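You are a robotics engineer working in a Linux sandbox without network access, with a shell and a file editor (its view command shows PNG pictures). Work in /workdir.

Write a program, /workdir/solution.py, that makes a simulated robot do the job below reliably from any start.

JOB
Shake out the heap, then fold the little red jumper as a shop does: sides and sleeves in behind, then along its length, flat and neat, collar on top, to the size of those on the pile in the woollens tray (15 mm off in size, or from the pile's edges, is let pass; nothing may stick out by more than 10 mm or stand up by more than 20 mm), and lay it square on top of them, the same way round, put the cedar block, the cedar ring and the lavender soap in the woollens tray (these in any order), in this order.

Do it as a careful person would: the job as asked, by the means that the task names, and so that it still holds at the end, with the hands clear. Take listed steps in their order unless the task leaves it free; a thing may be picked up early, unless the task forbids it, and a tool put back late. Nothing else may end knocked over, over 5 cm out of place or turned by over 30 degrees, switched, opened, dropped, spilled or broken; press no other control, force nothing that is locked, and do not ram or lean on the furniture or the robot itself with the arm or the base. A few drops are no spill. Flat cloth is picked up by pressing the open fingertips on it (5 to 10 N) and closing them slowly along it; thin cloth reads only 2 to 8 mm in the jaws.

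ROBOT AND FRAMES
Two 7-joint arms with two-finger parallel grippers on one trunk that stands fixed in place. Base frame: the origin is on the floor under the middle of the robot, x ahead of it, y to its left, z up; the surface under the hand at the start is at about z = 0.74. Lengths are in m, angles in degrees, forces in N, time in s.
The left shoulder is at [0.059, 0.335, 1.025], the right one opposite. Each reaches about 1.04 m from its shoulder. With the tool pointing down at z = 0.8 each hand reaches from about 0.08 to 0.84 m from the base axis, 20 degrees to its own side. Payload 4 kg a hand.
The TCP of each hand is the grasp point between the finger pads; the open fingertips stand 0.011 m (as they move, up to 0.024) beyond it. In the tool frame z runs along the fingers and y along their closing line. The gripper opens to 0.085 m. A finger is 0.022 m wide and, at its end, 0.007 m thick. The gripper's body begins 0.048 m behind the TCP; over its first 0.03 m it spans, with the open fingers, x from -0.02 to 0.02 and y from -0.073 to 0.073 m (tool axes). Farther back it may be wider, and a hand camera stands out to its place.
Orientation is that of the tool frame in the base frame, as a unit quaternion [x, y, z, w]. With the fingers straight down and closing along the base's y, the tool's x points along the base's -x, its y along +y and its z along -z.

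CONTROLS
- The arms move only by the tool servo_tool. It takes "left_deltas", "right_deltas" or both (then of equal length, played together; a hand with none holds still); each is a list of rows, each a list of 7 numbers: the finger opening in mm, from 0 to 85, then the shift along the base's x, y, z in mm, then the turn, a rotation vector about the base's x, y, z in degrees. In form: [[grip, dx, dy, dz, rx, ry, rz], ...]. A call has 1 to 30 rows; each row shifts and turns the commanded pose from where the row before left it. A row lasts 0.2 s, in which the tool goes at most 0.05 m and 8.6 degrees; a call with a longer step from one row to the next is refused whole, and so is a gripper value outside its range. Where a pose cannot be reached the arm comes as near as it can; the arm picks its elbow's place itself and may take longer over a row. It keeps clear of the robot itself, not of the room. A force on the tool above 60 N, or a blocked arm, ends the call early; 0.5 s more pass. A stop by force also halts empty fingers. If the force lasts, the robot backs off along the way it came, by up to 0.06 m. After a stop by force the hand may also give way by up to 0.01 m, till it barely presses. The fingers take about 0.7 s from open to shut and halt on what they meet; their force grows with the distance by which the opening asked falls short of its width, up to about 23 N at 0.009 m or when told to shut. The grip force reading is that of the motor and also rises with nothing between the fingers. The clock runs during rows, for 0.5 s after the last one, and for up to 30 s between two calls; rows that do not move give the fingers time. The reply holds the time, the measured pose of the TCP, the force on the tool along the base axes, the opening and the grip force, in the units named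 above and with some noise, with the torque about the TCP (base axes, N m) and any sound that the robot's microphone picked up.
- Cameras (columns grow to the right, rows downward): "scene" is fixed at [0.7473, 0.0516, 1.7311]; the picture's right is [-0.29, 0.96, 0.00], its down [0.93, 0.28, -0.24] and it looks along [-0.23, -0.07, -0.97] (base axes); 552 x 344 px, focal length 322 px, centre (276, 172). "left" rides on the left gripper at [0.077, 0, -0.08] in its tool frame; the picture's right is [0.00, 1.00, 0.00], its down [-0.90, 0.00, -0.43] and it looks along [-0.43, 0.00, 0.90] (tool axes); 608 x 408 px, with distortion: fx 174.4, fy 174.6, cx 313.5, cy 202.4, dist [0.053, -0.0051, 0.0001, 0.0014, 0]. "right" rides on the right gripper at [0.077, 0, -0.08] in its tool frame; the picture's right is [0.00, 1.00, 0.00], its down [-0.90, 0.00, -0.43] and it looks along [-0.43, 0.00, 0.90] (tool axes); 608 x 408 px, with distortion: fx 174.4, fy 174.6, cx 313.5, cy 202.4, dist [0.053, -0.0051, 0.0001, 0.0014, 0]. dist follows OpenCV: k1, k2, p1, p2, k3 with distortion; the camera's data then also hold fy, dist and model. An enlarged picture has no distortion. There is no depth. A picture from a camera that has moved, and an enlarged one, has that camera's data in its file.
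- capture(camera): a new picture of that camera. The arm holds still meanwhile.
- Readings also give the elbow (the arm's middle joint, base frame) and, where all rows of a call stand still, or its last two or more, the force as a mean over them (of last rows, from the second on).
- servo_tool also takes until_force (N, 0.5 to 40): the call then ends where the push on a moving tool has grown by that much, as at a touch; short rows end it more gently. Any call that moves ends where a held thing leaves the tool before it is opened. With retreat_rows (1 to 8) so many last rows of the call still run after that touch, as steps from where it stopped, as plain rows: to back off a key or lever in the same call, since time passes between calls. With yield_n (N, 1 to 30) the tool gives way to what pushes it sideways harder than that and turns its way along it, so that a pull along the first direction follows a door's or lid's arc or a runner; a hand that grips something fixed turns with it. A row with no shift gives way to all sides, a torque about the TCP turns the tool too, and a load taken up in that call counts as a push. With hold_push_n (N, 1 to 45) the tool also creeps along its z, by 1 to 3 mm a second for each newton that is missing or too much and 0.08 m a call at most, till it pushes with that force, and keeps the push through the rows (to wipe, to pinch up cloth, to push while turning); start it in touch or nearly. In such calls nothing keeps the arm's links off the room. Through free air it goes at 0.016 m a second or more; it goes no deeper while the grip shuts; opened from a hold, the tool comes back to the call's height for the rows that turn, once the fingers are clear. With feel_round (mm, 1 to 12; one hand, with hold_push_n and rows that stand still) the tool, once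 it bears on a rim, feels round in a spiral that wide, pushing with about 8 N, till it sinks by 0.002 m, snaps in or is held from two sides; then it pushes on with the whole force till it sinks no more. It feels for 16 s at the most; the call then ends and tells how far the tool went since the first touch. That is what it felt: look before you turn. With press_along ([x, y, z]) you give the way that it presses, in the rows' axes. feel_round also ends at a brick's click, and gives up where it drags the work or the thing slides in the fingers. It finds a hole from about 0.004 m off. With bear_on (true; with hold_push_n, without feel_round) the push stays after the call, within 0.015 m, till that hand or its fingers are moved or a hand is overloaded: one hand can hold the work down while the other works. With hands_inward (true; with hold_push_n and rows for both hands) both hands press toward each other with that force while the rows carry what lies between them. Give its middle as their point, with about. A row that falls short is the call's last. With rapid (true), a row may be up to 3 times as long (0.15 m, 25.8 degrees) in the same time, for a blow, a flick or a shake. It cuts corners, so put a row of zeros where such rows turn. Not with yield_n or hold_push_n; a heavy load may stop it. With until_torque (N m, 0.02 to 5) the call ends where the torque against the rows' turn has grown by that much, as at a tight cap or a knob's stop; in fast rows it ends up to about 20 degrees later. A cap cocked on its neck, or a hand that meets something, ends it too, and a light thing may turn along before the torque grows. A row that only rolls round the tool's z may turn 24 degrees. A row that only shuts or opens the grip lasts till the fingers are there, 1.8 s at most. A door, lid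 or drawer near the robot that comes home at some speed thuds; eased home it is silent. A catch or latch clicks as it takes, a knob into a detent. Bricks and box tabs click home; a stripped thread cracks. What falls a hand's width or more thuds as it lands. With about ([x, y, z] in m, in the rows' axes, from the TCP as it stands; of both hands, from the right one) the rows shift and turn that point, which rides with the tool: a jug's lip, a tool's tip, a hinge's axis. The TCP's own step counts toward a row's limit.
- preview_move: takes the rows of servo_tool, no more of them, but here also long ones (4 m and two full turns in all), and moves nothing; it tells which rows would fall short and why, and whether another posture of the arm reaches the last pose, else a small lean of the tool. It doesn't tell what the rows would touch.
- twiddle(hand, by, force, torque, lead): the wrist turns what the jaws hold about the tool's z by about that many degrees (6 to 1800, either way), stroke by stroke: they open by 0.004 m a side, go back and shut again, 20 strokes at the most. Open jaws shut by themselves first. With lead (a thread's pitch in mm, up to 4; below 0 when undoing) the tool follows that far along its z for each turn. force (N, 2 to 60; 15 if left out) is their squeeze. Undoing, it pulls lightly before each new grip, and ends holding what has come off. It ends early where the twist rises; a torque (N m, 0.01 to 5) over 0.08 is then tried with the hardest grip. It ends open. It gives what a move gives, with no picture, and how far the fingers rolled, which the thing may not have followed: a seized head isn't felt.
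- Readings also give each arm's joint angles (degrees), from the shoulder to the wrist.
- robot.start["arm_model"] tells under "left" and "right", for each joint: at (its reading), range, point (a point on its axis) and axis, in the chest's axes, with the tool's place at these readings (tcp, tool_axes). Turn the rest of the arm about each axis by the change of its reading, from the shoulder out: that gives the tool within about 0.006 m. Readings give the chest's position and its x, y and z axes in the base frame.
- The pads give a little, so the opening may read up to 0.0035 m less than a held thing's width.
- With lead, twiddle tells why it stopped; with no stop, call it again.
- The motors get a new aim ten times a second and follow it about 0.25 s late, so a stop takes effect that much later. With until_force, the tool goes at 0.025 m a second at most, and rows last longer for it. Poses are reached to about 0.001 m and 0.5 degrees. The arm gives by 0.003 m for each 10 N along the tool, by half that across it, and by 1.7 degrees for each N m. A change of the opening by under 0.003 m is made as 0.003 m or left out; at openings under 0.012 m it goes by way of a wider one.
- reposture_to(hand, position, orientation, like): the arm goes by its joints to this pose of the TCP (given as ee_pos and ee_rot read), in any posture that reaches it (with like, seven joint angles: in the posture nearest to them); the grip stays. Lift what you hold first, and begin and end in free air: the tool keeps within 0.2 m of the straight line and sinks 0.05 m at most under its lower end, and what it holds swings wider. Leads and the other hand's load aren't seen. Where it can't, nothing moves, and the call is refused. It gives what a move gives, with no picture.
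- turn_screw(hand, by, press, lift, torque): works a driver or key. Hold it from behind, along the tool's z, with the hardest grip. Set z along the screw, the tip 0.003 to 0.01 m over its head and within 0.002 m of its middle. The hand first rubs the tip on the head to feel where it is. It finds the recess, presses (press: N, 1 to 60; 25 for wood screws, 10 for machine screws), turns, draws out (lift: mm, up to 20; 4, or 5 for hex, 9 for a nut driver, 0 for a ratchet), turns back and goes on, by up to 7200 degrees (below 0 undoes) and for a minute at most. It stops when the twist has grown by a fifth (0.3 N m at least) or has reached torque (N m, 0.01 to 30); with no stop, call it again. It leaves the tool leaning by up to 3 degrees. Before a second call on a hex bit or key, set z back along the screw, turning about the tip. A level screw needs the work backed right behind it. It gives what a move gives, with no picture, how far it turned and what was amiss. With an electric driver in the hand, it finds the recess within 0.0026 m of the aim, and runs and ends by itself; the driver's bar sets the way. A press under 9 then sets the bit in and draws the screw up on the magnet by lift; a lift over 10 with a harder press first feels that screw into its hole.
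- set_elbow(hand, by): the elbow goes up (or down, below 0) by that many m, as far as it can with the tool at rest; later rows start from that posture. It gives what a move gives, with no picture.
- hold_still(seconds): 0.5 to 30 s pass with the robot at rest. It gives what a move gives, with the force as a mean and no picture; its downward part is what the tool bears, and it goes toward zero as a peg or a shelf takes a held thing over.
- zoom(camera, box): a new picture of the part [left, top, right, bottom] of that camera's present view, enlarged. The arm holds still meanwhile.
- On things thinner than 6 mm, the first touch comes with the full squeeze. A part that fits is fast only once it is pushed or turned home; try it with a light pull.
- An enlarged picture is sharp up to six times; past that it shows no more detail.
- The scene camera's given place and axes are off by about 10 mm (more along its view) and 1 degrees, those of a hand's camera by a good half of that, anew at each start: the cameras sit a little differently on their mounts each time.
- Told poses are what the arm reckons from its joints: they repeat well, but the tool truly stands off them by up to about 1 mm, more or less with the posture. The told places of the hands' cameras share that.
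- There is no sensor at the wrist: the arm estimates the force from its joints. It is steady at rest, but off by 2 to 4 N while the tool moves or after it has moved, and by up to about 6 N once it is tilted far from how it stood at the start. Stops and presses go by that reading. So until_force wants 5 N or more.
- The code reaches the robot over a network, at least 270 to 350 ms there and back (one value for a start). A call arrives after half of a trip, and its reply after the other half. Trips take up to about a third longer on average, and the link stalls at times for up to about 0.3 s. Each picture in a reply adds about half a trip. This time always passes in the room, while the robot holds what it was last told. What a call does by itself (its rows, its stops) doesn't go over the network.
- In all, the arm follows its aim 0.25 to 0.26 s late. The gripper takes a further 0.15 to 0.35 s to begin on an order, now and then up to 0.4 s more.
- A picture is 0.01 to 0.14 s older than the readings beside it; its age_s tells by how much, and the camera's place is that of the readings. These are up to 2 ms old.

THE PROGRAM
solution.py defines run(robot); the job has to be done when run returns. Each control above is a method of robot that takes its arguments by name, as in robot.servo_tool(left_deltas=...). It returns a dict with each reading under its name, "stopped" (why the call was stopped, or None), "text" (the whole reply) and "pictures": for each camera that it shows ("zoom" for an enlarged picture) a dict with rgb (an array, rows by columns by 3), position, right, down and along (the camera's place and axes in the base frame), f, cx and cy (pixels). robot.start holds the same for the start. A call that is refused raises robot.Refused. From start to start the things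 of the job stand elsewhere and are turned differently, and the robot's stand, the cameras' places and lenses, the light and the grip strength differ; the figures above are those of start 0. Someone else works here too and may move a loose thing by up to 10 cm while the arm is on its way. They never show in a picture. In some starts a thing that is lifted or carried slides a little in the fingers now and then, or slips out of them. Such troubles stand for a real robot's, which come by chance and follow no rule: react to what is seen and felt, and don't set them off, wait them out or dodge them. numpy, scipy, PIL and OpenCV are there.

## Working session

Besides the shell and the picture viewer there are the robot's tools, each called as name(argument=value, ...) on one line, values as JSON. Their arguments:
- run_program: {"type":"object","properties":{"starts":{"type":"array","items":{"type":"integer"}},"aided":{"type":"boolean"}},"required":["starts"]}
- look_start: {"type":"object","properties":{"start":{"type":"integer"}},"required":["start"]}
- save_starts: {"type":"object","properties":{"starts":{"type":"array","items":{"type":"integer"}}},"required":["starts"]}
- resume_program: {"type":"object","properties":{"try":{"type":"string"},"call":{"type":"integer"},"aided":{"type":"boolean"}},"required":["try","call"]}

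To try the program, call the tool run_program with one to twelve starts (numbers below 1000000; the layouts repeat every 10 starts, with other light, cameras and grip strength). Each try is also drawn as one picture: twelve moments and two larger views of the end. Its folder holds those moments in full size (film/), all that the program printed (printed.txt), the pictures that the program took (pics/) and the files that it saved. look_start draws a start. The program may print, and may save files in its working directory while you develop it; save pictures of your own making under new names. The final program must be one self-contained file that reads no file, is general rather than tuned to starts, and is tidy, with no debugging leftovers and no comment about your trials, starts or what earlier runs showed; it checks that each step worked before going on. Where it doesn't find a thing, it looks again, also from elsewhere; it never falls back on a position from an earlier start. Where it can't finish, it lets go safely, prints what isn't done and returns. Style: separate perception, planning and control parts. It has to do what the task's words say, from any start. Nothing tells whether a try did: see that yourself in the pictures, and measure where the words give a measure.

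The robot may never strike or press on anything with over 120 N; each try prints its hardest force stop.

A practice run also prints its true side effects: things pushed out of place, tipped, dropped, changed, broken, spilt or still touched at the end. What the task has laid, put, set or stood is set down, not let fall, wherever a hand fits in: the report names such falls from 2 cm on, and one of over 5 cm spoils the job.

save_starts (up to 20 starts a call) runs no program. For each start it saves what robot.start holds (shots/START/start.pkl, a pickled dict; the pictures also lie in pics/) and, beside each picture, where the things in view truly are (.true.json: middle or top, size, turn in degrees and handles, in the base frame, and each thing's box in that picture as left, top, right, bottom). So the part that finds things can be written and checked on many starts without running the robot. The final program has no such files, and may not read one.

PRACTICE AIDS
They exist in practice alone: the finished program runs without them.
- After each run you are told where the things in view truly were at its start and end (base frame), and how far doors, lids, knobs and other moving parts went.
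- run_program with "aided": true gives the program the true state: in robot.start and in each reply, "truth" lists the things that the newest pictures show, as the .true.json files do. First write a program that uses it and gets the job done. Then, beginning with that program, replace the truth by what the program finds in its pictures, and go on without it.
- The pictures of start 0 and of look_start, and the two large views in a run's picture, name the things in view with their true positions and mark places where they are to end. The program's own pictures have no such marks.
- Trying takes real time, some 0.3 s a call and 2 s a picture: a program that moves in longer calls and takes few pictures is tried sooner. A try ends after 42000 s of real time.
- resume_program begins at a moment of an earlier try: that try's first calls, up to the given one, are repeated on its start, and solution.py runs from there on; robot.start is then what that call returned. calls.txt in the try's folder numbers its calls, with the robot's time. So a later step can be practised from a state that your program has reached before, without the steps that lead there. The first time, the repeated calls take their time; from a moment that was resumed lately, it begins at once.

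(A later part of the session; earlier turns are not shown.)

```bash
cd /workdir/dev/sim; cat flow.py robot.py f1.py f3.py g1.py
```

```text
"""The real Job on the offline cloth."""
from robot import *
import multiprocessing as mp, traceback
S=load(); globals().update({k:v for k,v in vars(S).items() if k[0]!='_'})
np.set_printoptions(precision=3,suppress=True,linewidth=200)
class Flow:
    def __init__(s,n=0,ik=True,**par):
        s.R=R=Sim(n,ik,**par); s.c=R.c; R.box=(.2,.84,-.92,.16); R.res=.003; s.job=j=Job(R); s.log=[]
        j.pile=Box(Frame(np.array([.445,.02]),2),np.array([.171,.176])); j.tray=Box(Frame(np.array([.43,.05]),2),np.array([.27,.29]))
        S.front_seam=lambda v,f,h:0.03*s.front(); S.print=lambda *a:s.log.append(' '.join(map(str,a)))
        sc=j.see_cloth
        def see(*a,**k): c=sc(*a,**k); R.snap(); return c
        j.see_cloth=see; j.clear('left'); j.clear('right')
    def front(s):
        c=s.c; m=np.hypot(*(c.uv-[0,.27]).T)<.03; return c.x[m&(c.side>0),2].mean()>c.x[m&(c.side<0),2].mean()
    def place(s,xy,ang,up): s.c.place(xy,ang,up); s.R.wait(2)
    def packet(s):
        c=s.c; q=s.job.pile.frame.local(c.x); c.top((.0,1.,-.9,.3),.002); z=c.z[cv2.erode((c.ids>=0).astype(np.uint8),np.ones((7,7)))>0]-TABLE-.056
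        s.R.snap(); return f'u{(1000*q[:,0].min()):.0f},{(1000*q[:,0].max()):.0f} v{(1000*q[:,1].min()):.0f},{(1000*q[:,1].max()):.0f} h{1000*np.median(z):.0f}/{1000*z.max():.0f}'
def _one(job):
    f,kw=job; kw=dict(kw); L=Flow(**kw.pop('par',{})); t=time.time()
    try: r=f(L,**kw)
    except Exception: r=traceback.format_exc(); L.R.snap('exc')
    print(f.__name__,job[1],r,f'({time.time()-t:.0f}s)',*['\n    '+l for l in L.log],flush=True); return L.R.film
def runall(jobs,cols=None,out='/tmp/a.png'):
    with mp.Pool(2) as p: films=p.map(_one,jobs,1)
    cols=cols or max(map(len,films)); ims=[]
    for f in films: ims+=f+[np.zeros_like(f[0])]*(-len(f)%cols)
    CL.sheet(ims,cols,out)
def strip_info(b): return np.round(1000*b.widths([.02,.06,.12,.18,.24,.3])).astype(int).tolist(),b.neck,round(b.collar_misfit,2),extent(b.cloth,b.hem).T.ravel()
"""A robot with the real one's interface round the offline cloth."""
import sys,glob,pickle,time,numpy as np,cv2
sys.path.insert(0,'/workdir/dev'); sys.path.insert(0,'/workdir/dev/sim')
from scipy.spatial.transform import Rotation as Rot
import cloth as CL
from kin import Kin
class Sim:
    class Refused(Exception): pass
    def __init__(s,n=0,ik=False,**par):
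        s.start=pickle.load(open(f'/workdir/shots/{n}/start.pkl','rb')); s.ik=ik; s.c=CL.Cloth(**par); s.t=0; s.film=[]; s.rec=0; s.box=(.2,.8,-.8,.0); s.res=.002; s.rows=0; s.side=False
        s.K={h:Kin(s.start['arm_model'][h]) for h in('left','right')}; s.q={h:s.K[h].at.copy() for h in s.K}; s.reset()
    def reset(s):
        s.H=CL.Hands(s.c,{h:(np.array(s.start[h+'_ee_pos']),Rot.from_quat(s.start[h+'_ee_rot'])) for h in s.K}); s.g={h:85. for h in s.K}
    def wait(s,n):
        for _ in range(n): s.step({})
    def step(s,goals,dur=.2):
        for h in s.K: goals.setdefault(h,(*s.H.pose[h],s.g[h],s.g[h]==0))
        s.H.row(goals,dur); s.t+=dur; s.rows+=1
        if s.rec and s.rows%s.rec==0 and s.H.calm<=16: s.snap()
    def snap(s,text=''):
        c=s.c; im=c.top(s.box,s.res,text); b=s.box
        for h in s.K:
            p,r=s.H.pose[h]; t=p+r.apply([0,0,.022])
            for g in(1,-1):
                a=t+r.apply([-.011,g*s.H.w[h]/2000,0]); e=t+r.apply([.011,g*s.H.w[h]/2000,0])
                if t[2]<1.0 or s.H.holds(h): cv2.line(im,*[(int((b[3]-q[1])/s.res),int((b[1]-q[0])/s.res)) for q in(a,e)],(255,0,0) if h=='left' else (0,0,0),2)
        s.film.append(im); return im
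    def out(s,**k):
        o={'stopped':None,'text':'','time_s':round(s.t,1),'pictures':{}}
        for h in s.K:
            p,r=s.H.pose[h]; o.update({h+'_ee_pos':np.round(p,4).tolist(),h+'_ee_rot':r.as_quat().tolist(),h+'_width':max(s.H.w[h],4*s.H.holds(h))/1000,h+'_wrist_force':[0,0,0],h+'_joint angles':np.degrees(s.q[h]).round().tolist()})
        o.update(k); return o
    def reposture_to(s,hand,position,orientation,like=None):
        p,r=np.array(position),Rot.from_quat(orientation)
        if s.ik:
            q=L=np.radians(like)
            for _ in range(8): q,e=s.K[hand].ik(p,r,q+0.3*(L-q))
            s.q[hand]=q; assert e<2e-3,e
        s.H.pose[hand]=(p,r); s.H.prev={}; s.wait(5); return s.out()
    def hold_still(s,seconds): s.wait(round(seconds/.2)); return s.out()
    def servo_tool(s,rapid=False,**kw):
        rows={h:kw[h+'_deltas'] for h in s.K if kw.get(h+'_deltas')}; n=len(next(iter(rows.values()))); assert n<=30
        for i in range(n):
            goals={}; dur=.2
            for h,R in rows.items():
                w=R[i]; k=3 if rapid else 1; p,r=s.H.pose[h]
                assert np.linalg.norm(w[1:4])<=50*k and np.linalg.norm(w[4:])<=8.6*k and 0<=w[0]<=85,w
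                p=p+np.array(w[1:4])/1000; r=Rot.from_rotvec(w[4:],degrees=True)*r; s.g[h]=w[0]; goals[h]=(p,r,w[0],min(v[0] for v in R[i:])==0)
                if s.ik:
                    s.q[h],e=s.K[h].ik(p,r,s.q[h])
                    if e>3e-3: print('unreach',h,p.round(3),round(e,3),np.degrees(s.q[h]).round())
            if all(np.abs(R[i][1:]).max()<1e-6 for R in rows.values()): dur=max(dur,max(abs(s.g[h]-s.H.w[h]) for h in rows)/125)
            s.step(goals,dur)
        s.wait(3); return s.out()
    def cam(s,c):
        cam=dict(s.start['pictures'][c])
        if c!='scene':
            p,r=s.H.pose[c]; cam.update(position=p+r.apply([.077,0,-.08]),right=r.apply([0,1,0]),down=r.apply([-.903,0,-.4297]),along=r.apply([-.4297,0,.903]))
        return cam
    def draw(s,cam,shape):
        c=s.c; x=c.x; v=s.View(dict(cam,rgb=None)); px=v.project(x); ids,_=c.raster(np.c_[px,-(x-cam['position'])@cam['along']],shape)
        return dict(cam,rgb=np.where(ids[...,None]<0,[190,185,170],.7*c.colours(x)[ids]*[1,.85,.85]).astype(np.uint8))
    def capture(s,camera):
        s.wait(2); cam=s.cam(camera); return s.out(pictures={camera:s.draw(cam,cam['rgb'].shape[:2])})
    def zoom(s,camera,box):
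        s.wait(2); cam=s.cam(camera); v=s.View(cam); l,t,r,b=box; ray=v.rays([[l,(t+b)/2],[r,(t+b)/2],[(l+r)/2,t],[(l+r)/2,b]])@v.axes; xy=ray[:,:2]/ray[:,2:]; lo,hi=xy.min(0),xy.max(0); f=608/(hi-lo).max()
        cam={k:cam[k] for k in('position','right','down','along')}; cam.update(f=f,cx=-lo[0]*f,cy=-lo[1]*f); return s.out(pictures={'zoom':s.draw(cam,tuple(((hi-lo)*f).astype(int)[::-1]))})
    def state(s): return s.c.x.copy()
def load(*extra,src='src'):
    import types; m=types.ModuleType('sol'); sys.modules['sol']=m
    for f in sorted(glob.glob(f'/workdir/dev/{src}/*.py'))+['/workdir/dev/'+e for e in extra]: exec(compile(open(f).read(),f,'exec'),m.__dict__)
    Sim.View=m.View; return m
from flow import *
def full(L,up,ang=0,J={},K={}):
    L.place([.36,-.5],ang,up); j=L.job
    body=j.bare_shoulder(j.lay_face_up((Frame(np.array([.36,-.5]),ang),.257)))
    st=j.fold_sides(body,SideFold(**J)); L.log.append(str(strip_info(st)))
    L.c.pile(j.pile.frame.origin,j.pile.frame.angle); j.fold_onto_pile(st,LengthFold(**K)); return L.packet()
if __name__=='__main__': runall([(full,dict(up=True)),(full,dict(up=False)),(full,dict(up=True,ang=8)),(full,dict(up=False,ang=-8))])
from flow import *
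def flat(L,k):
    L.c.setx(pickle.load(open(f'/tmp/flat{k}.pkl','rb'))); L.R.H.calm=0; L.R.wait(2); j=L.job
    return Body.measure(j.see_cloth(),(HEM_NEAR,HEM_FAR)[k%2],BELOW_ARMS)
def view(L,F,box=(.29,.61,-.15,.17)):
    R=L.R; R.film.append(L.c.top(box,.002,'')); x=L.c.x.copy(); x[:,2]=2*TABLE+.14-x[:,2]; R.film.append(L.c.top(box,.002,'under',x))
def run(L,k,J={},K={}):
    j=L.job; body=flat(L,k); st=j.fold_sides(body,SideFold(**J)); w=strip_info(st)[0]
    L.c.pile(j.pile.frame.origin,j.pile.frame.angle); j.fold_onto_pile(st,LengthFold(**K)); r=L.packet(); L.R.film=[]; view(L,0); return w,r
if __name__=='__main__':
    N=dict(shoulder=(.083,.322),hem=(.056,.02),side_turn=(.18,.115),sleeve_turn=.355)
    P=dict(shoulder=(.080,.322),hem=(.07,.02),side_turn=(.172,.14),sleeve_turn=.345)
    V=[({},{}),(N,{}),(P,{}),(N,dict(inset=.025)),(N,dict(lean=25)),(N,dict(squeeze=.012))]
    runall([(run,dict(k=k,J=J,K=K)) for J,K in V for k in(2,3,6,7,8)],2)
    im=cv2.imread('/tmp/a.png'); n=len(V)*5; h=im.shape[0]//n; t=[im[i*h:(i+1)*h] for i in range(n)]; cv2.imwrite('/tmp/a.png',np.vstack([np.hstack(t[i:i+5]) for i in range(0,n,5)]))
# flat states with trailing sleeves, left one slid aside
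from flow import *
def make(L,k):
    rng=np.random.default_rng(k); up=k%2==0; ang=rng.uniform(-10,10); xy=np.array([.36,-.5])+rng.uniform(-.03,.03,2)
    L.place(xy,ang,up); j=L.job
    body=j.bare_shoulder(j.lay_face_up((Frame(xy,ang),.257)))
    pickle.dump(L.c.x.copy(),open(f'/tmp/flat{k}.pkl','wb')); L.R.film=L.R.film[-1:]; L.log=[]
    st=j.fold_sides(body,SideFold()); q=st.hem.local(L.c.x); x=np.c_[Frame(np.array([.3,-.4]),0).world(q),L.c.x[:,2]]
    pickle.dump(x,open(f'/tmp/strip{k}.pkl','wb')); R=L.R; R.film=[]; R.box=(.26,.70,-.55,-.25); R.res=.0015
    R.film.append(L.c.top(R.box,R.res,str(k),x)); x=x.copy(); x[:,2]=2*TABLE+.04-x[:,2]; R.film.append(L.c.top(R.box,R.res,'under',x))
    return strip_info(st)
if __name__=='__main__':
    runall([(make,dict(k=k)) for k in range(10)],2)
    im=cv2.imread('/tmp/a.png'); h=im.shape[0]//10; t=[im[i*h:(i+1)*h] for i in range(10)]; cv2.imwrite('/tmp/a.png',np.vstack([np.hstack(t[:5]),np.hstack(t[5:])]))
```

```bash
cd /workdir/dev/sim; cat cloth.py
```

```text
"""Offline two-layer cloth model (explicit, penalty contacts with stick friction)."""
import numpy as np,cv2,copy
from scipy.spatial import Delaunay
from jit import *
flush_denormals()
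TABLE=0.74; O=np.array([0.48,-0.3,TABLE])
PAR=dict(s=0.012,L=0.0105,c2=60.,comp=0.7,h=0.0016,mu=0.6,mut=0.55,drag=2.5,taub=0.03,dt=3.2e-4,seam=0.3,kc=1.6e6,flip=1.0)
def make_mesh(s):
    segs=[('o',[(0,0),(.1285,0)]),('s',[(.1285,0),(.131,.035),(.145,.10),(.15,.15),(.152,.206)]),('s',[(.152,.206),(.26,.162),(.335,.131),(.357,.12)]),('o',[(.357,.12),(.382,.165)]),
      ('s',[(.382,.165),(.36,.178),(.2,.283),(.128,.316),(.061,.352)]),('s',[(.061,.352),(.047,.369)]),('o',[(.047,.369),(.025,.359),(0,.356)])]
    B=[];sh=[]
    for k,(kind,p) in enumerate(segs):
        p=np.array(p,float); d=np.r_[0,np.cumsum(np.linalg.norm(np.diff(p,axis=0),axis=1))]; n=max(1,round(d[-1]/s)); t=np.linspace(0,d[-1],n+1)
        q=np.c_[np.interp(t,d,p[:,0]),np.interp(t,d,p[:,1])]; B+=list(q[:-1]); sh+=[kind=='s' or (i==0 and k>0) for i in range(n)]
    B.append(q[-1]); sh.append(False); B=np.array(B); sh=np.array(sh)
    B=np.vstack([B,B[-2:0:-1]*[-1,1]]); sh=np.r_[sh,sh[-2:0:-1]]; poly=(B*1000).astype(np.float32)
    dist=lambda P:np.array([cv2.pointPolygonTest(poly,(float(x*1000),float(y*1000)),True) for x,y in P])/1000
    UV=[B[sh]]; side=[np.zeros(sh.sum())]; T=[]; n0=sh.sum(); rng=np.random.default_rng(1)
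    for sd,ang in((1,0.26),(-1,0.79)):
        i,j=np.meshgrid(np.arange(-60,60),np.arange(-60,60)); G=np.c_[(i+j/2).ravel(),(j*.866).ravel()]*s; c,sn=np.cos(ang),np.sin(ang); G=G@np.array([[c,sn],[-sn,c]])
        G=G[(abs(G[:,0])<.4)&(G[:,1]>0)&(G[:,1]<.38)]; G=G[dist(G)>.5*s]; P=np.vstack([B,G])
        for _ in range(12):
            t=Delaunay(P).simplices; t=t[dist(P[t].mean(1))>.08*s]
            e=np.unique(np.sort(np.vstack([t[:,[0,1]],t[:,[1,2]],t[:,[2,0]]]),1),axis=0); d=P[e[:,0]]-P[e[:,1]]; l=np.linalg.norm(d,axis=1); f=(np.maximum(1.15*s-l,0)/l)[:,None]*d*.25
            if _<11: F=np.zeros_like(P); np.add.at(F,e[:,0],f); np.add.at(F,e[:,1],-f); F[:len(B)]=0; Q=P+F; ok=dist(Q)>.55*s; P[ok]=Q[ok]
        own=np.r_[~sh,np.ones(len(G),bool)]; m=np.zeros(len(P),int); m[~own]=np.arange(sh.sum()); m[own]=n0+np.arange(own.sum()); n0+=own.sum()
        UV.append(P[own]); side.append(np.full(own.sum(),sd)); T.append(m[t] if sd>0 else m[t][:,::-1])
    return np.vstack(UV),np.concatenate(side),np.vstack(T),np.r_[np.ones(len(T[0])),-np.ones(len(T[1]))]
def pad(a,w=None,dt=np.float32):
    n=-(-len(a)//4)*4; o=al((n,w) if w else (n,),dt); 
    if w: o[:len(a),:a.shape[1]]=a
    else: o[:len(a)]=a
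    return o
XYZ=(1,1,1,0)
class Cloth:
    def __init__(s,**kw):
        s.p=p=dict(PAR,**kw); s.uv,s.side,s.T,s.tside=make_mesh(p['s']); s.N=N=len(s.uv); T=s.T; uv=s.uv; dt=p['dt']; h=p['h']
        cr=lambda a,b:a[:,0]*b[:,1]-a[:,1]*b[:,0]
        s.A=A=abs(cr(uv[T[:,1]]-uv[T[:,0]],uv[T[:,2]]-uv[T[:,0]]))/2; a0=.866*p['s']**2; s.area=np.bincount(T.ravel(),np.repeat(A,3)/3); m=np.maximum(s.area/a0,.65)
        H={}
        for k,t in enumerate(T):
            for i in range(3): H.setdefault(tuple(sorted((t[i],t[i-1]))),[]).append((t[i-2],k))
        s.E=E=np.array(list(H)); L=np.linalg.norm(uv[E[:,0]]-uv[E[:,1]],axis=1); k=np.full(len(E),.866*p['c2']/a0); kc=k*p['comp']
        s.border=np.array([e for e,o in H.items() if len(o)==1 or s.tside[o[0][1]]!=s.tside[o[1][1]]])
        hs=[(*e,o[0][0],o[1][0],o[0][1],o[1][1]) for e,o in H.items() if len(o)==2]; hs=np.array(hs); same=s.tside[hs[:,4]]==s.tside[hs[:,5]]; sm=hs[~same]; hs=hs[same]
        Bm=9.81*p['L']**3
        if p['seam']:
            sm=sm[sm[:,2]!=sm[:,3]]; E=np.vstack([E,sm[:,2:4]]); L=np.r_[L,np.hypot(np.linalg.norm(uv[sm[:,2]]-uv[sm[:,3]],axis=1),h)]; ks=np.full(len(sm),p['seam']*Bm/a0/a0*3); k=np.r_[k,ks]; kc=np.r_[kc,ks]
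        x0,x1,x2,x3=(uv[hs[:,i]] for i in range(4)); cot=lambda a,b:(a*b).sum(1)/abs(cr(a,b)); e0=x1-x0
        c1,c2,c3,c4=cot(e0,x2-x0),cot(e0,x3-x0),cot(-e0,x2-x1),cot(-e0,x3-x1); Kc=np.c_[c3+c4,c1+c2,-c1-c3,-c2-c4]; w=Bm/(A[hs[:,4]]+A[hs[:,5]])/a0
        w=np.minimum(w,8*np.median(w*(Kc**2).sum(1))/(Kc**2).sum(1))
        n4=-(-N//4)*4; s.a=a={n:al((n4,4)) for n in('X','V','F','Y','YB','PIN','EXT','M')}; a['M'][:N,:3]=1/m[:,None]; I=lambda v:pad(v*16,dt=np.int32)
        K=Kernel(); d=K.gather('Y','I1')-K.gather('Y','I0'); P=K.load('P'); l=(d.dot(d)+1e-14).sqrt(); e=l-P[0]; f=d*(e*e.lt(0.,P[2],P[1])/l); K.scatter('F','I0',f); K.scatter('F','I1',-f)
        s.ke=K.build().bind(len(E),**a,I0=I(E[:,0]),I1=I(E[:,1]),P=pad(np.c_[L,k,kc],4))
        K=Kernel(); C=K.load('C'); P=K.load('P'); y0=K.gather('YB','I0'); c=sum(C[i]*(K.gather('YB',f'I{i}')-y0) for i in(1,2,3)); c=c*(P[0]*(1.-(c.dot(c)*P[1]).min(.8)).rcp())
        for i in range(4): K.scatter('F',f'I{i}',c*C[i])
        s.kb=K.build().bind(len(hs),**a,C=pad(Kc,4),P=pad(np.c_[-w,.19/(e0**2).sum(1)],4),**{f'I{i}':I(hs[:,i]) for i in range(4)})
        def geom(K):
            x=[K.gather('X',f'I{i}') for i in range(4)]; e1=x[2]-x[1]; e2=x[3]-x[1]; q=x[0]-x[1]; n=e1.cross(e2); r=(n.dot(n)+1e-16).rsqrt(); n=n*r; m=q.cross(n)*r
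            b1=-m.dot(e2); b2=m.dot(e1); b0=1.-b1-b2; return n,q.dot(n),b0,b1,b2
        def relv(K,b0,b1,b2): return K.gather('V','I0')-b0*K.gather('V','I1')-b1*K.gather('V','I2')-b2*K.gather('V','I3')
        def friction(K,n,pen,v,S,mu,kn,wt):
            vn=v.dot(n); fn=pen.lt(0.,0.,((pen*kn).min(4500.)-vn*250.).max(0.))*wt; S=S+v*dt; S=S-n*S.dot(n); kt=.4*kn; lim=fn*mu
            S=S*(lim*(S.dot(S)*(kt*kt)+1e-12).rsqrt()).min(1.); ft=S*(-kt)-(v-n*vn)*(60.*wt); ft=ft*(lim*(ft.dot(ft)+1e-12).rsqrt()).min(1.); return n*fn+ft,S
        K=Kernel(); n,d,b0,b1,b2=geom(K); mb=b0.min(b1).min(b2); wt=(mb*4.+.6).max(0.).min(1.); S=K.load('S'); s0=S[3]; sg=mb.lt(-.22,d.lt(0.,-1.,1.),s0); sg=(d*sg).lt(-p['flip']*h,-sg,sg); sg=s0.lt(-1.5,-1.,sg)
        b0,b1,b2=(b.max(-.2).min(1.2) for b in(b0,b1,b2))
        f,S=friction(K,n*sg,(h-d*sg).min(1.3*h),relv(K,b0,b1,b2),S*XYZ,(d*sg).lt(0.,0.,p['mu']),p['kc']*.5,wt); K.store('S',S+s0.lt(-1.5,s0,sg)*(0,0,0,1)); K.scatter('F','I0',f); f=-f
        for i,b in enumerate((b0,b1,b2),1): K.scatter('F',f'I{i}',f*b)
        s.kc=K.build().bind(0,**a)
        K=Kernel(); n,d,b0,b1,b2=geom(K); mb=b0.min(b1).min(b2); v=relv(K,*(b.max(-.2).min(1.2) for b in(b0,b1,b2))); tr=v.dot(v).sqrt()*.012
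        keep=(d.abs()-tr-(h+.0009)).max((-.27-mb)*(.8*p['s'])-tr); K.store('R',keep*(1,0,0,0)+d*(0,1,0,0)); s.kf=K.build().bind(0,**a)
        s.boxes=[]
        for _ in range(6):
            K=Kernel(); q=K.load('X')-K.par('B',0); ax=[K.par('B',i) for i in(1,2,3)]; loc=ax[0].dot(q)*(1,0,0,0)+ax[1].dot(q)*(0,1,0,0)+ax[2].dot(q)*(0,0,1,0); G=K.par('B',6)
            e=loc.abs()-K.par('B',4); mx=e[0].max(e[1]).max(e[2]); sgn=loc.lt(0.,-1.,1.); o=(e-mx.min(1e-6)+1e-6).max(0.)*sgn*XYZ; r=(o.dot(o)+1e-20).sqrt(); o=o/r; n=ax[0]*o[0]+ax[1]*o[1]+ax[2]*o[2]
            f,S=friction(K,n,G[1]-r-mx.min(0.),K.load('V')-K.par('B',5),K.load('S'),G[0],p['kc'],1.); K.store('S',S); K.store('F',K.load('F')+f)
            B=al((7,4,4)); s.boxes.append(K.build().bind(N,**a,B=B,S=al((n4,4))))
        K=Kernel(); M=K.load('M'); v=K.load('V'); P=K.load('PIN'); v=v*(1-p['drag']*dt)+(K.load('F')*M+K.load('EXT'))*dt; v=v*(3.*(v.dot(v)+1e-9).rsqrt()).min(1.); v=P[3].lt(.5,v,P*XYZ); x=K.load('X')+v*dt
        K.store('V',v); K.store('X',x); K.store('Y',x+v*2.5e-4); K.store('YB',x+v*p['taub']); K.store('F',K.val(0.)); s.ki=K.build().bind(N,**a)
        s.uvc=(uv@[1,1j]).astype(np.complex64); s.tc=s.uvc[T].mean(1); s.side32=s.side.astype(np.int8); s.ts32=s.tside.astype(np.int8); s.ghost=np.zeros(N,int)
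        s.near=near_kernel(); nt=-(-len(T)//16); s.Tb=al((nt,4,16)); s.Tb[:]=9; s.Tb.view(np.int32)[:,3]=np.arange(nt*16).reshape(nt,16); s.Q=al((N,4)); s.out=np.zeros(3000000,np.int32); s.inc=np.full(16,65536,np.int32)
        s.tab=np.array([s.Q.ctypes.data,s.Tb.ctypes.data,s.out.ctypes.data,nt*256,s.inc.ctypes.data]); s.T16=[np.ascontiguousarray(T[:,i]*16,np.int32) for i in range(3)]; s.R=al((400000,4)); s.C=np.full((nt*16,3),9,np.float32)
        s.box(0,O-[0,0,.1],np.eye(3),[2,2,.1],mu=p['mut'],r=h/2); s.active=[0]; s.floor=None; s.place([.685,-.4],180)
    def box(s,i,c,axes,half,v=(0,0,0),mu=.5,r=.003):
        B=s.boxes[i].keep['B']; B[:,:,:3]=np.array([np.asarray(c)-O,*axes,half,v,[mu,r,0]])[:,None]
    def pile(s,xy,ang):
        c,n=np.cos(np.radians(ang)),np.sin(np.radians(ang)); ax=np.array([[c,n,0],[-n,c,0],[0,0,1]]); s.box(1,[*xy,TABLE],ax,[.079,.079,.044],mu=s.p['mu'],r=.012+s.p['h']/2); s.active=sorted({*s.active,1}); s.floor=(np.array(xy),ax[:2,:2])
    def ground(s,xy): return TABLE+(.056 if s.floor is not None and abs(s.floor[1]@(xy[:2]-s.floor[0])).max()<.088 else 0)
    @property
    def x(s): return s.a['X'][:s.N,:3]+O
    def setx(s,x):
        for n in('X','Y','YB'): s.a[n][:s.N,:3]=x-O
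        for n in('V','F','PIN'): s.a[n][:]=0
        for b in s.boxes: b.keep['S'][:]=0
        s.a['EXT'][:]=0; s.a['EXT'][:s.N,2]=-9.81; s.keys=np.zeros(1,np.int32)-1; s.S=al((4,4))
    def place(s,xy,ang,front_up=False):
        c,n=np.cos(np.radians(ang)),np.sin(np.radians(ang)); u=s.uv*[(-1 if front_up else 1),1]; h=s.p['h']
        s.setx(np.c_[np.array(xy)+u@np.array([[-n,c],[c,n]]),TABLE+h+s.side*h/2*(1 if front_up else -1)])
    def rebuild(s):
        X=s.a['X']; T=s.T; s.C[:len(T)]=(X[T[:,0],:3]+X[T[:,1],:3]+X[T[:,2],:3])*(1/3); s.Tb[:,:3]=s.C.reshape(-1,16,3).transpose(0,2,1); s.Q[:]=X[:s.N]; s.Q[:,3]=(.95*s.p['s'])**2
        n=(s.near(s.tab.ctypes.data,s.N)-s.out.ctypes.data)//4; key=s.out[:n]; v=(key>>16)<<4; t=key&65535; I=[v]+[c[t] for c in s.T16]
        ok=np.flatnonzero((I[1]!=v)&(I[2]!=v)&(I[3]!=v)); ok=np.r_[ok,ok[-1:].repeat(-len(ok)%4)]; I=[i[ok] for i in I]; key=key[ok]; n=len(ok)
        s.kf.bind(n,R=s.R,**{f'I{i}':I[i] for i in range(4)})(); v=key>>16; t=key&65535; dd=s.uvc[v]-s.tc[t]; dd=dd.real**2+dd.imag**2; known=(s.side32[v]*s.ts32[t]<0)&(dd<(.75*s.p['s'])**2)
        keep=(s.R[:n,0]<0)|known&(s.R[:n,1]>0)
        if s.ghost.any(): keep&=known|~((dd<.05**2)&(s.ghost[v]>0))
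        ok=np.flatnonzero(keep); ok=ok[:len(ok)//4*4]; key=key[ok]
        S=al((len(ok)+4,4)); S[:len(ok),3]=np.where(s.R[ok,1]<0,-1,1); j=np.minimum(np.searchsorted(s.keys,key),len(s.keys)-1); hit=np.flatnonzero(s.keys[j]==key); S[hit]=s.S[j[hit]]; S[:len(ok),3][known[ok]]=-2; s.ghost=np.maximum(s.ghost-1,0)
        s.S=S; s.keys=key if len(key) else s.keys[:1]; s.kc.bind(len(ok),S=S,**{f'I{i}':I[i][ok] for i in range(4)})
    BATCH=.0125
    def batch(s):
        s.rebuild(); ks=[(k.f,k.tp,k.n) for k in [s.ke,s.kb,s.kc]+[s.boxes[i] for i in s.active]+[s.ki] if k.n]
        for _ in range(round(s.BATCH/s.p['dt'])):
            for f,t,n in ks: f(t,n)
    def speed(s): return float(np.percentile(np.linalg.norm(s.a['V'][:s.N],axis=1),99))
    def raster(s,P,shape,x=None):
        """P: (N,3) pixel x, pixel y, nearness (m).  Returns triangle ids (-1 none) and nearness."""
        t=P[s.T]; lo=np.floor(t[:,:,:2].min(1)).astype(int); n=int(min(40,np.ceil(np.percentile(np.ptp(t[:,:,:2],axis=1).max(1),99.8))+2)); g=np.mgrid[:n,:n].reshape(2,-1).astype(np.float32)
        a=(lo-t[:,0,:2]).astype(np.float32); px=a[:,:1]+g[1]; py=a[:,1:]+g[0]; e1=(t[:,1]-t[:,0]).astype(np.float32); e2=(t[:,2]-t[:,0]).astype(np.float32); det=(e1[:,0]*e2[:,1]-e1[:,1]*e2[:,0]+1e-9)[:,None]
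        b1=(px*e2[:,1:2]-py*e2[:,:1])/det; b2=(py*e1[:,:1]-px*e1[:,1:2])/det; k,j=np.nonzero((b1>=-.01)&(b2>=-.01)&(b1+b2<=1.01))
        z=t[k,0,2]+b1[k,j]*e1[k,2]+b2[k,j]*e2[k,2]; c=lo[k,0]+g[1,j].astype(int); r=lo[k,1]+g[0,j].astype(int); ok=(c>=0)&(c<shape[1])&(r>=0)&(r<shape[0])
        Z=np.full(shape[0]*shape[1],-1,np.int64); np.maximum.at(Z,(r*shape[1]+c)[ok],(((z[ok]+5)*1e5).astype(np.int64)<<16)+k[ok]); Z=Z.reshape(shape)
        return np.where(Z<0,-1,Z&65535),np.where(Z<0,np.nan,(Z>>16)/1e5-5)
    def colours(s,x):
        T=s.T; n=np.cross(x[T[:,1]]-x[T[:,0]],x[T[:,2]]-x[T[:,0]]); n/=np.linalg.norm(n,axis=1)[:,None]+1e-12; n*=np.sign(n[:,2:]); c=s.uv[T].mean(1); u=abs(c[:,0])
        col=np.where(s.tside[:,None]>0,[205,75,40],[190,95,50]).astype(float); col[(c[:,1]<.035)|(u>.35)|(np.hypot(u,(c[:,1]-.37)*np.where(s.tside>0,.9,2))<.06)]*=.78; col[(u>.135)&(c[:,1]>.206-(u-.152)*.45)&(c[:,1]>.11)&(u>.14+.012*(c[:,1]<.22))]*=[1,.75,1.5]
        return col*(.45+.55*np.clip(n@[.3,.35,.89],0,1))[:,None]
    def top(s,box=(.24,.76,-.72,-.1),res=.002,text='',x=None):
        x=s.x if x is None else x; shape=(int((box[1]-box[0])/res),int((box[3]-box[2])/res)); ids,z=s.raster(np.c_[(box[3]-x[:,1])/res,(box[1]-x[:,0])/res,x[:,2]],shape); s.z=z; s.ids=ids
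        im=np.where(ids[...,None]<0,235,s.colours(x)[ids]); z0=np.nan_to_num(z,nan=TABLE).astype(np.float32); im*=np.clip(1-45*(cv2.dilate(z0,np.ones((3,3)))-z0-.6*res),.45,1)[...,None]*np.where(ids<0,1,.9+.25*np.clip((z0-np.nanmin(z))/.05,0,1))[...,None]
        im=np.ascontiguousarray(np.clip(im,0,255).astype(np.uint8)[...,::-1])
        for X in np.arange(np.ceil(box[0]*10),box[1]*10)/10:
            for Y in np.arange(np.ceil(box[2]*10),box[3]*10)/10: cv2.drawMarker(im,(int((box[3]-Y)/res),int((box[1]-X)/res)),(0,200,0),0,5)
        if s.floor is not None: cv2.polylines(im,[np.array([[(box[3]-q[1])/res,(box[1]-q[0])/res] for q in s.floor[0]+np.array([[1,1],[1,-1],[-1,-1],[-1,1]])*.092@s.floor[1]],np.int32)],True,(255,80,0))
        cv2.putText(im,f'{text} z{1000*(x[:,2].max()-TABLE):.0f}',(3,shape[0]-5),0,.42,(200,0,0),1); return im
def tip_reach(w): return float(np.interp(w,[0,20,40,60,85],[.0237,.0237,.0221,.0186,.0105]))
class Hands:
    """Kinematic pinch: what lies under or is met by the closing fingers goes with them."""
    def __init__(s,c,poses):
        s.c=c; s.pose=dict(poses); s.w={h:85. for h in poses}; s.got={h:None for h in poses}; s.off={h:False for h in poses}; s.awake=0.; s.asleep=False; s.calm=0; s.prev={}
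    def holds(s,h): return s.got[h] is not None and len(s.got[h]['i'])>0
    def row(s,goals,dur=.2):
        from scipy.spatial.transform import Rotation as Rot
        c=s.c; n=max(1,round(dur/c.BATCH)); start=dict(s.pose); x=c.x
        near=[h for h in s.pose if s.got[h] is not None or min(np.linalg.norm(x-p,axis=1).min() for p in(start[h][0],goals.get(h,start[h])[0]))<.085]
        if s.calm>16 and not near:
            for h,g in goals.items(): s.pose[h]=g[:2]; s.w[h]=g[2]; s.off[h]=False
            return
        turn={h:(goals[h][1]*start[h][1].inv()).as_rotvec() for h in goals}; s.awake+=dur
        for b in range(1,n+1):
            x=c.x; c.active=[i for i in c.active if i<2]; PIN=c.a['PIN']; PIN[:]=0; c.a['EXT'][:c.N,2]=-9.81
            for k,h in enumerate(s.pose):
                w0=s.w[h]
                if h in goals:
                    s.pose[h]=(start[h][0]+(goals[h][0]-start[h][0])*b/n,Rot.from_rotvec(turn[h]*b/n)*start[h][1]); s.w[h]+=np.clip((goals[h][2]-w0)/(n-b+1),-130*c.BATCH,130*c.BATCH)
                if h not in near: s.off[h]=False; s.prev.pop(h,0); continue
                w=s.w[h]/1000; R=s.pose[h][1].as_matrix(); tip=s.pose[h][0]+R[:,2]*tip_reach(s.w[h]); fl=c.ground(tip); low=abs(R[2,:2])@[.011,.007+w/2]*.5
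                tip[2]=max(tip[2],fl+c.p['h']+low); q=(x-tip)@R; g=s.got[h]; slab=(abs(q[:,0])<.0145)&(q[:,2]>-.03)&(q[:,2]<.012+2*low)
                if s.w[h]<w0-1e-3 and (g is not None or goals[h][3]):
                    if g is None: g=s.got[h]=dict(i=np.zeros(0,int),q=np.zeros((0,3)),w=np.zeros(0),f=np.zeros((0,3)))
                    new=slab&(abs(q[:,1])<w/2+.011)&((abs(q[:,1])>w/2-.001)&(q[:,2]>-.014)|(w<.003)); new[g['i']]=False; i=np.flatnonzero(new); f=q[i].copy()
                    if w>=.003: f[:,1]=np.sign(f[:,1])*(np.clip(x[i,2]-fl,.0005,.006)+np.maximum(abs(f[:,1])-w/2-.002,0)*.5); f[:,2]=np.minimum(f[:,2],0)
                    for key,val in(('i',i),('q',q[i]),('w',np.full(len(i),max(w,1e-4))),('f',f)): g[key]=np.concatenate([g[key],val])
                    if (g['q'][:,1]>0).any() and (g['q'][:,1]<0).any(): c.a['EXT'][:c.N,2][slab&(abs(q[:,1])<w/2)&(q[:,2]>-.008)]=40
                if g is not None and s.w[h]>w0+1e-3 and w>.008: g=s.got[h]=None; s.off[h]=True
                if g is not None:
                    tg=tip+(g['f']+(g['q']-g['f'])*np.minimum(w/g['w'],1)[:,None])@R.T; tg[:,2]=np.maximum(tg[:,2],fl+c.p['h']/2); PIN[g['i'],:3]=(tg-x[g['i']])/c.BATCH; PIN[g['i'],3]=1; c.ghost[(abs(q[:,0])<.025)&(abs(q[:,1])<w/2+.01)&(abs(q[:,2]+.015)<.025)]=10; continue
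                for j,sg in enumerate((1,-1)):
                    e=q-[0,sg*(w/2+.0035),0]; inside=(abs(e[:,0])<.0145)&(abs(e[:,1])<.008)
                    if s.off[h]:
                        if j==0 and not((abs(q[:,0])<.018)&(abs(q[:,1])<w/2+.014)&(q[:,2]<.005)&(q[:,2]>-.06)).any(): s.off[h]=False
                        break
                    ft=tip+R[:,1]*sg*(w/2+.0035); layers=(np.hypot(*(x[:,:2]-ft[:2]).T)<.012)&(x[:,2]<ft[2]+.015); ft[2]=max(ft[2],fl+c.p['h']*(.6+c.area[layers].sum()/(np.pi*.012**2))+low)
                    v=(ft-s.prev.get((h,j),ft))/c.BATCH; v*=np.linalg.norm(v)<1; s.prev[h,j]=ft; c.box(2+2*k+j,ft-R[:,2]*.029,R.T,[.0105,.003,.025],v,.8,.004); c.active.append(2+2*k+j)
            c.batch(); s.calm=s.calm+1 if b%4 or c.speed()<.004 else 0
def sheet(ims,cols,out):
    ims=list(ims)
    while len(ims)%cols: ims.append(np.zeros_like(ims[0]))
    cv2.imwrite(out,np.vstack([np.hstack(ims[k:k+cols]) for k in range(0,len(ims),cols)]))
if __name__=='__main__':
    import time; t=time.time(); c=Cloth(); print(c.N,len(c.T),time.time()-t); t=time.time()
    for i in range(40): c.batch()
    print(time.time()-t,c.kc.n*4,c.speed(),c.x[:,2].min(),c.x[:,2].max()); t=time.time(); c.rebuild(); print(time.time()-t)
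    cv2.imwrite('/tmp/a.png',c.top((.25,.75,-.85,.05),.001))
```

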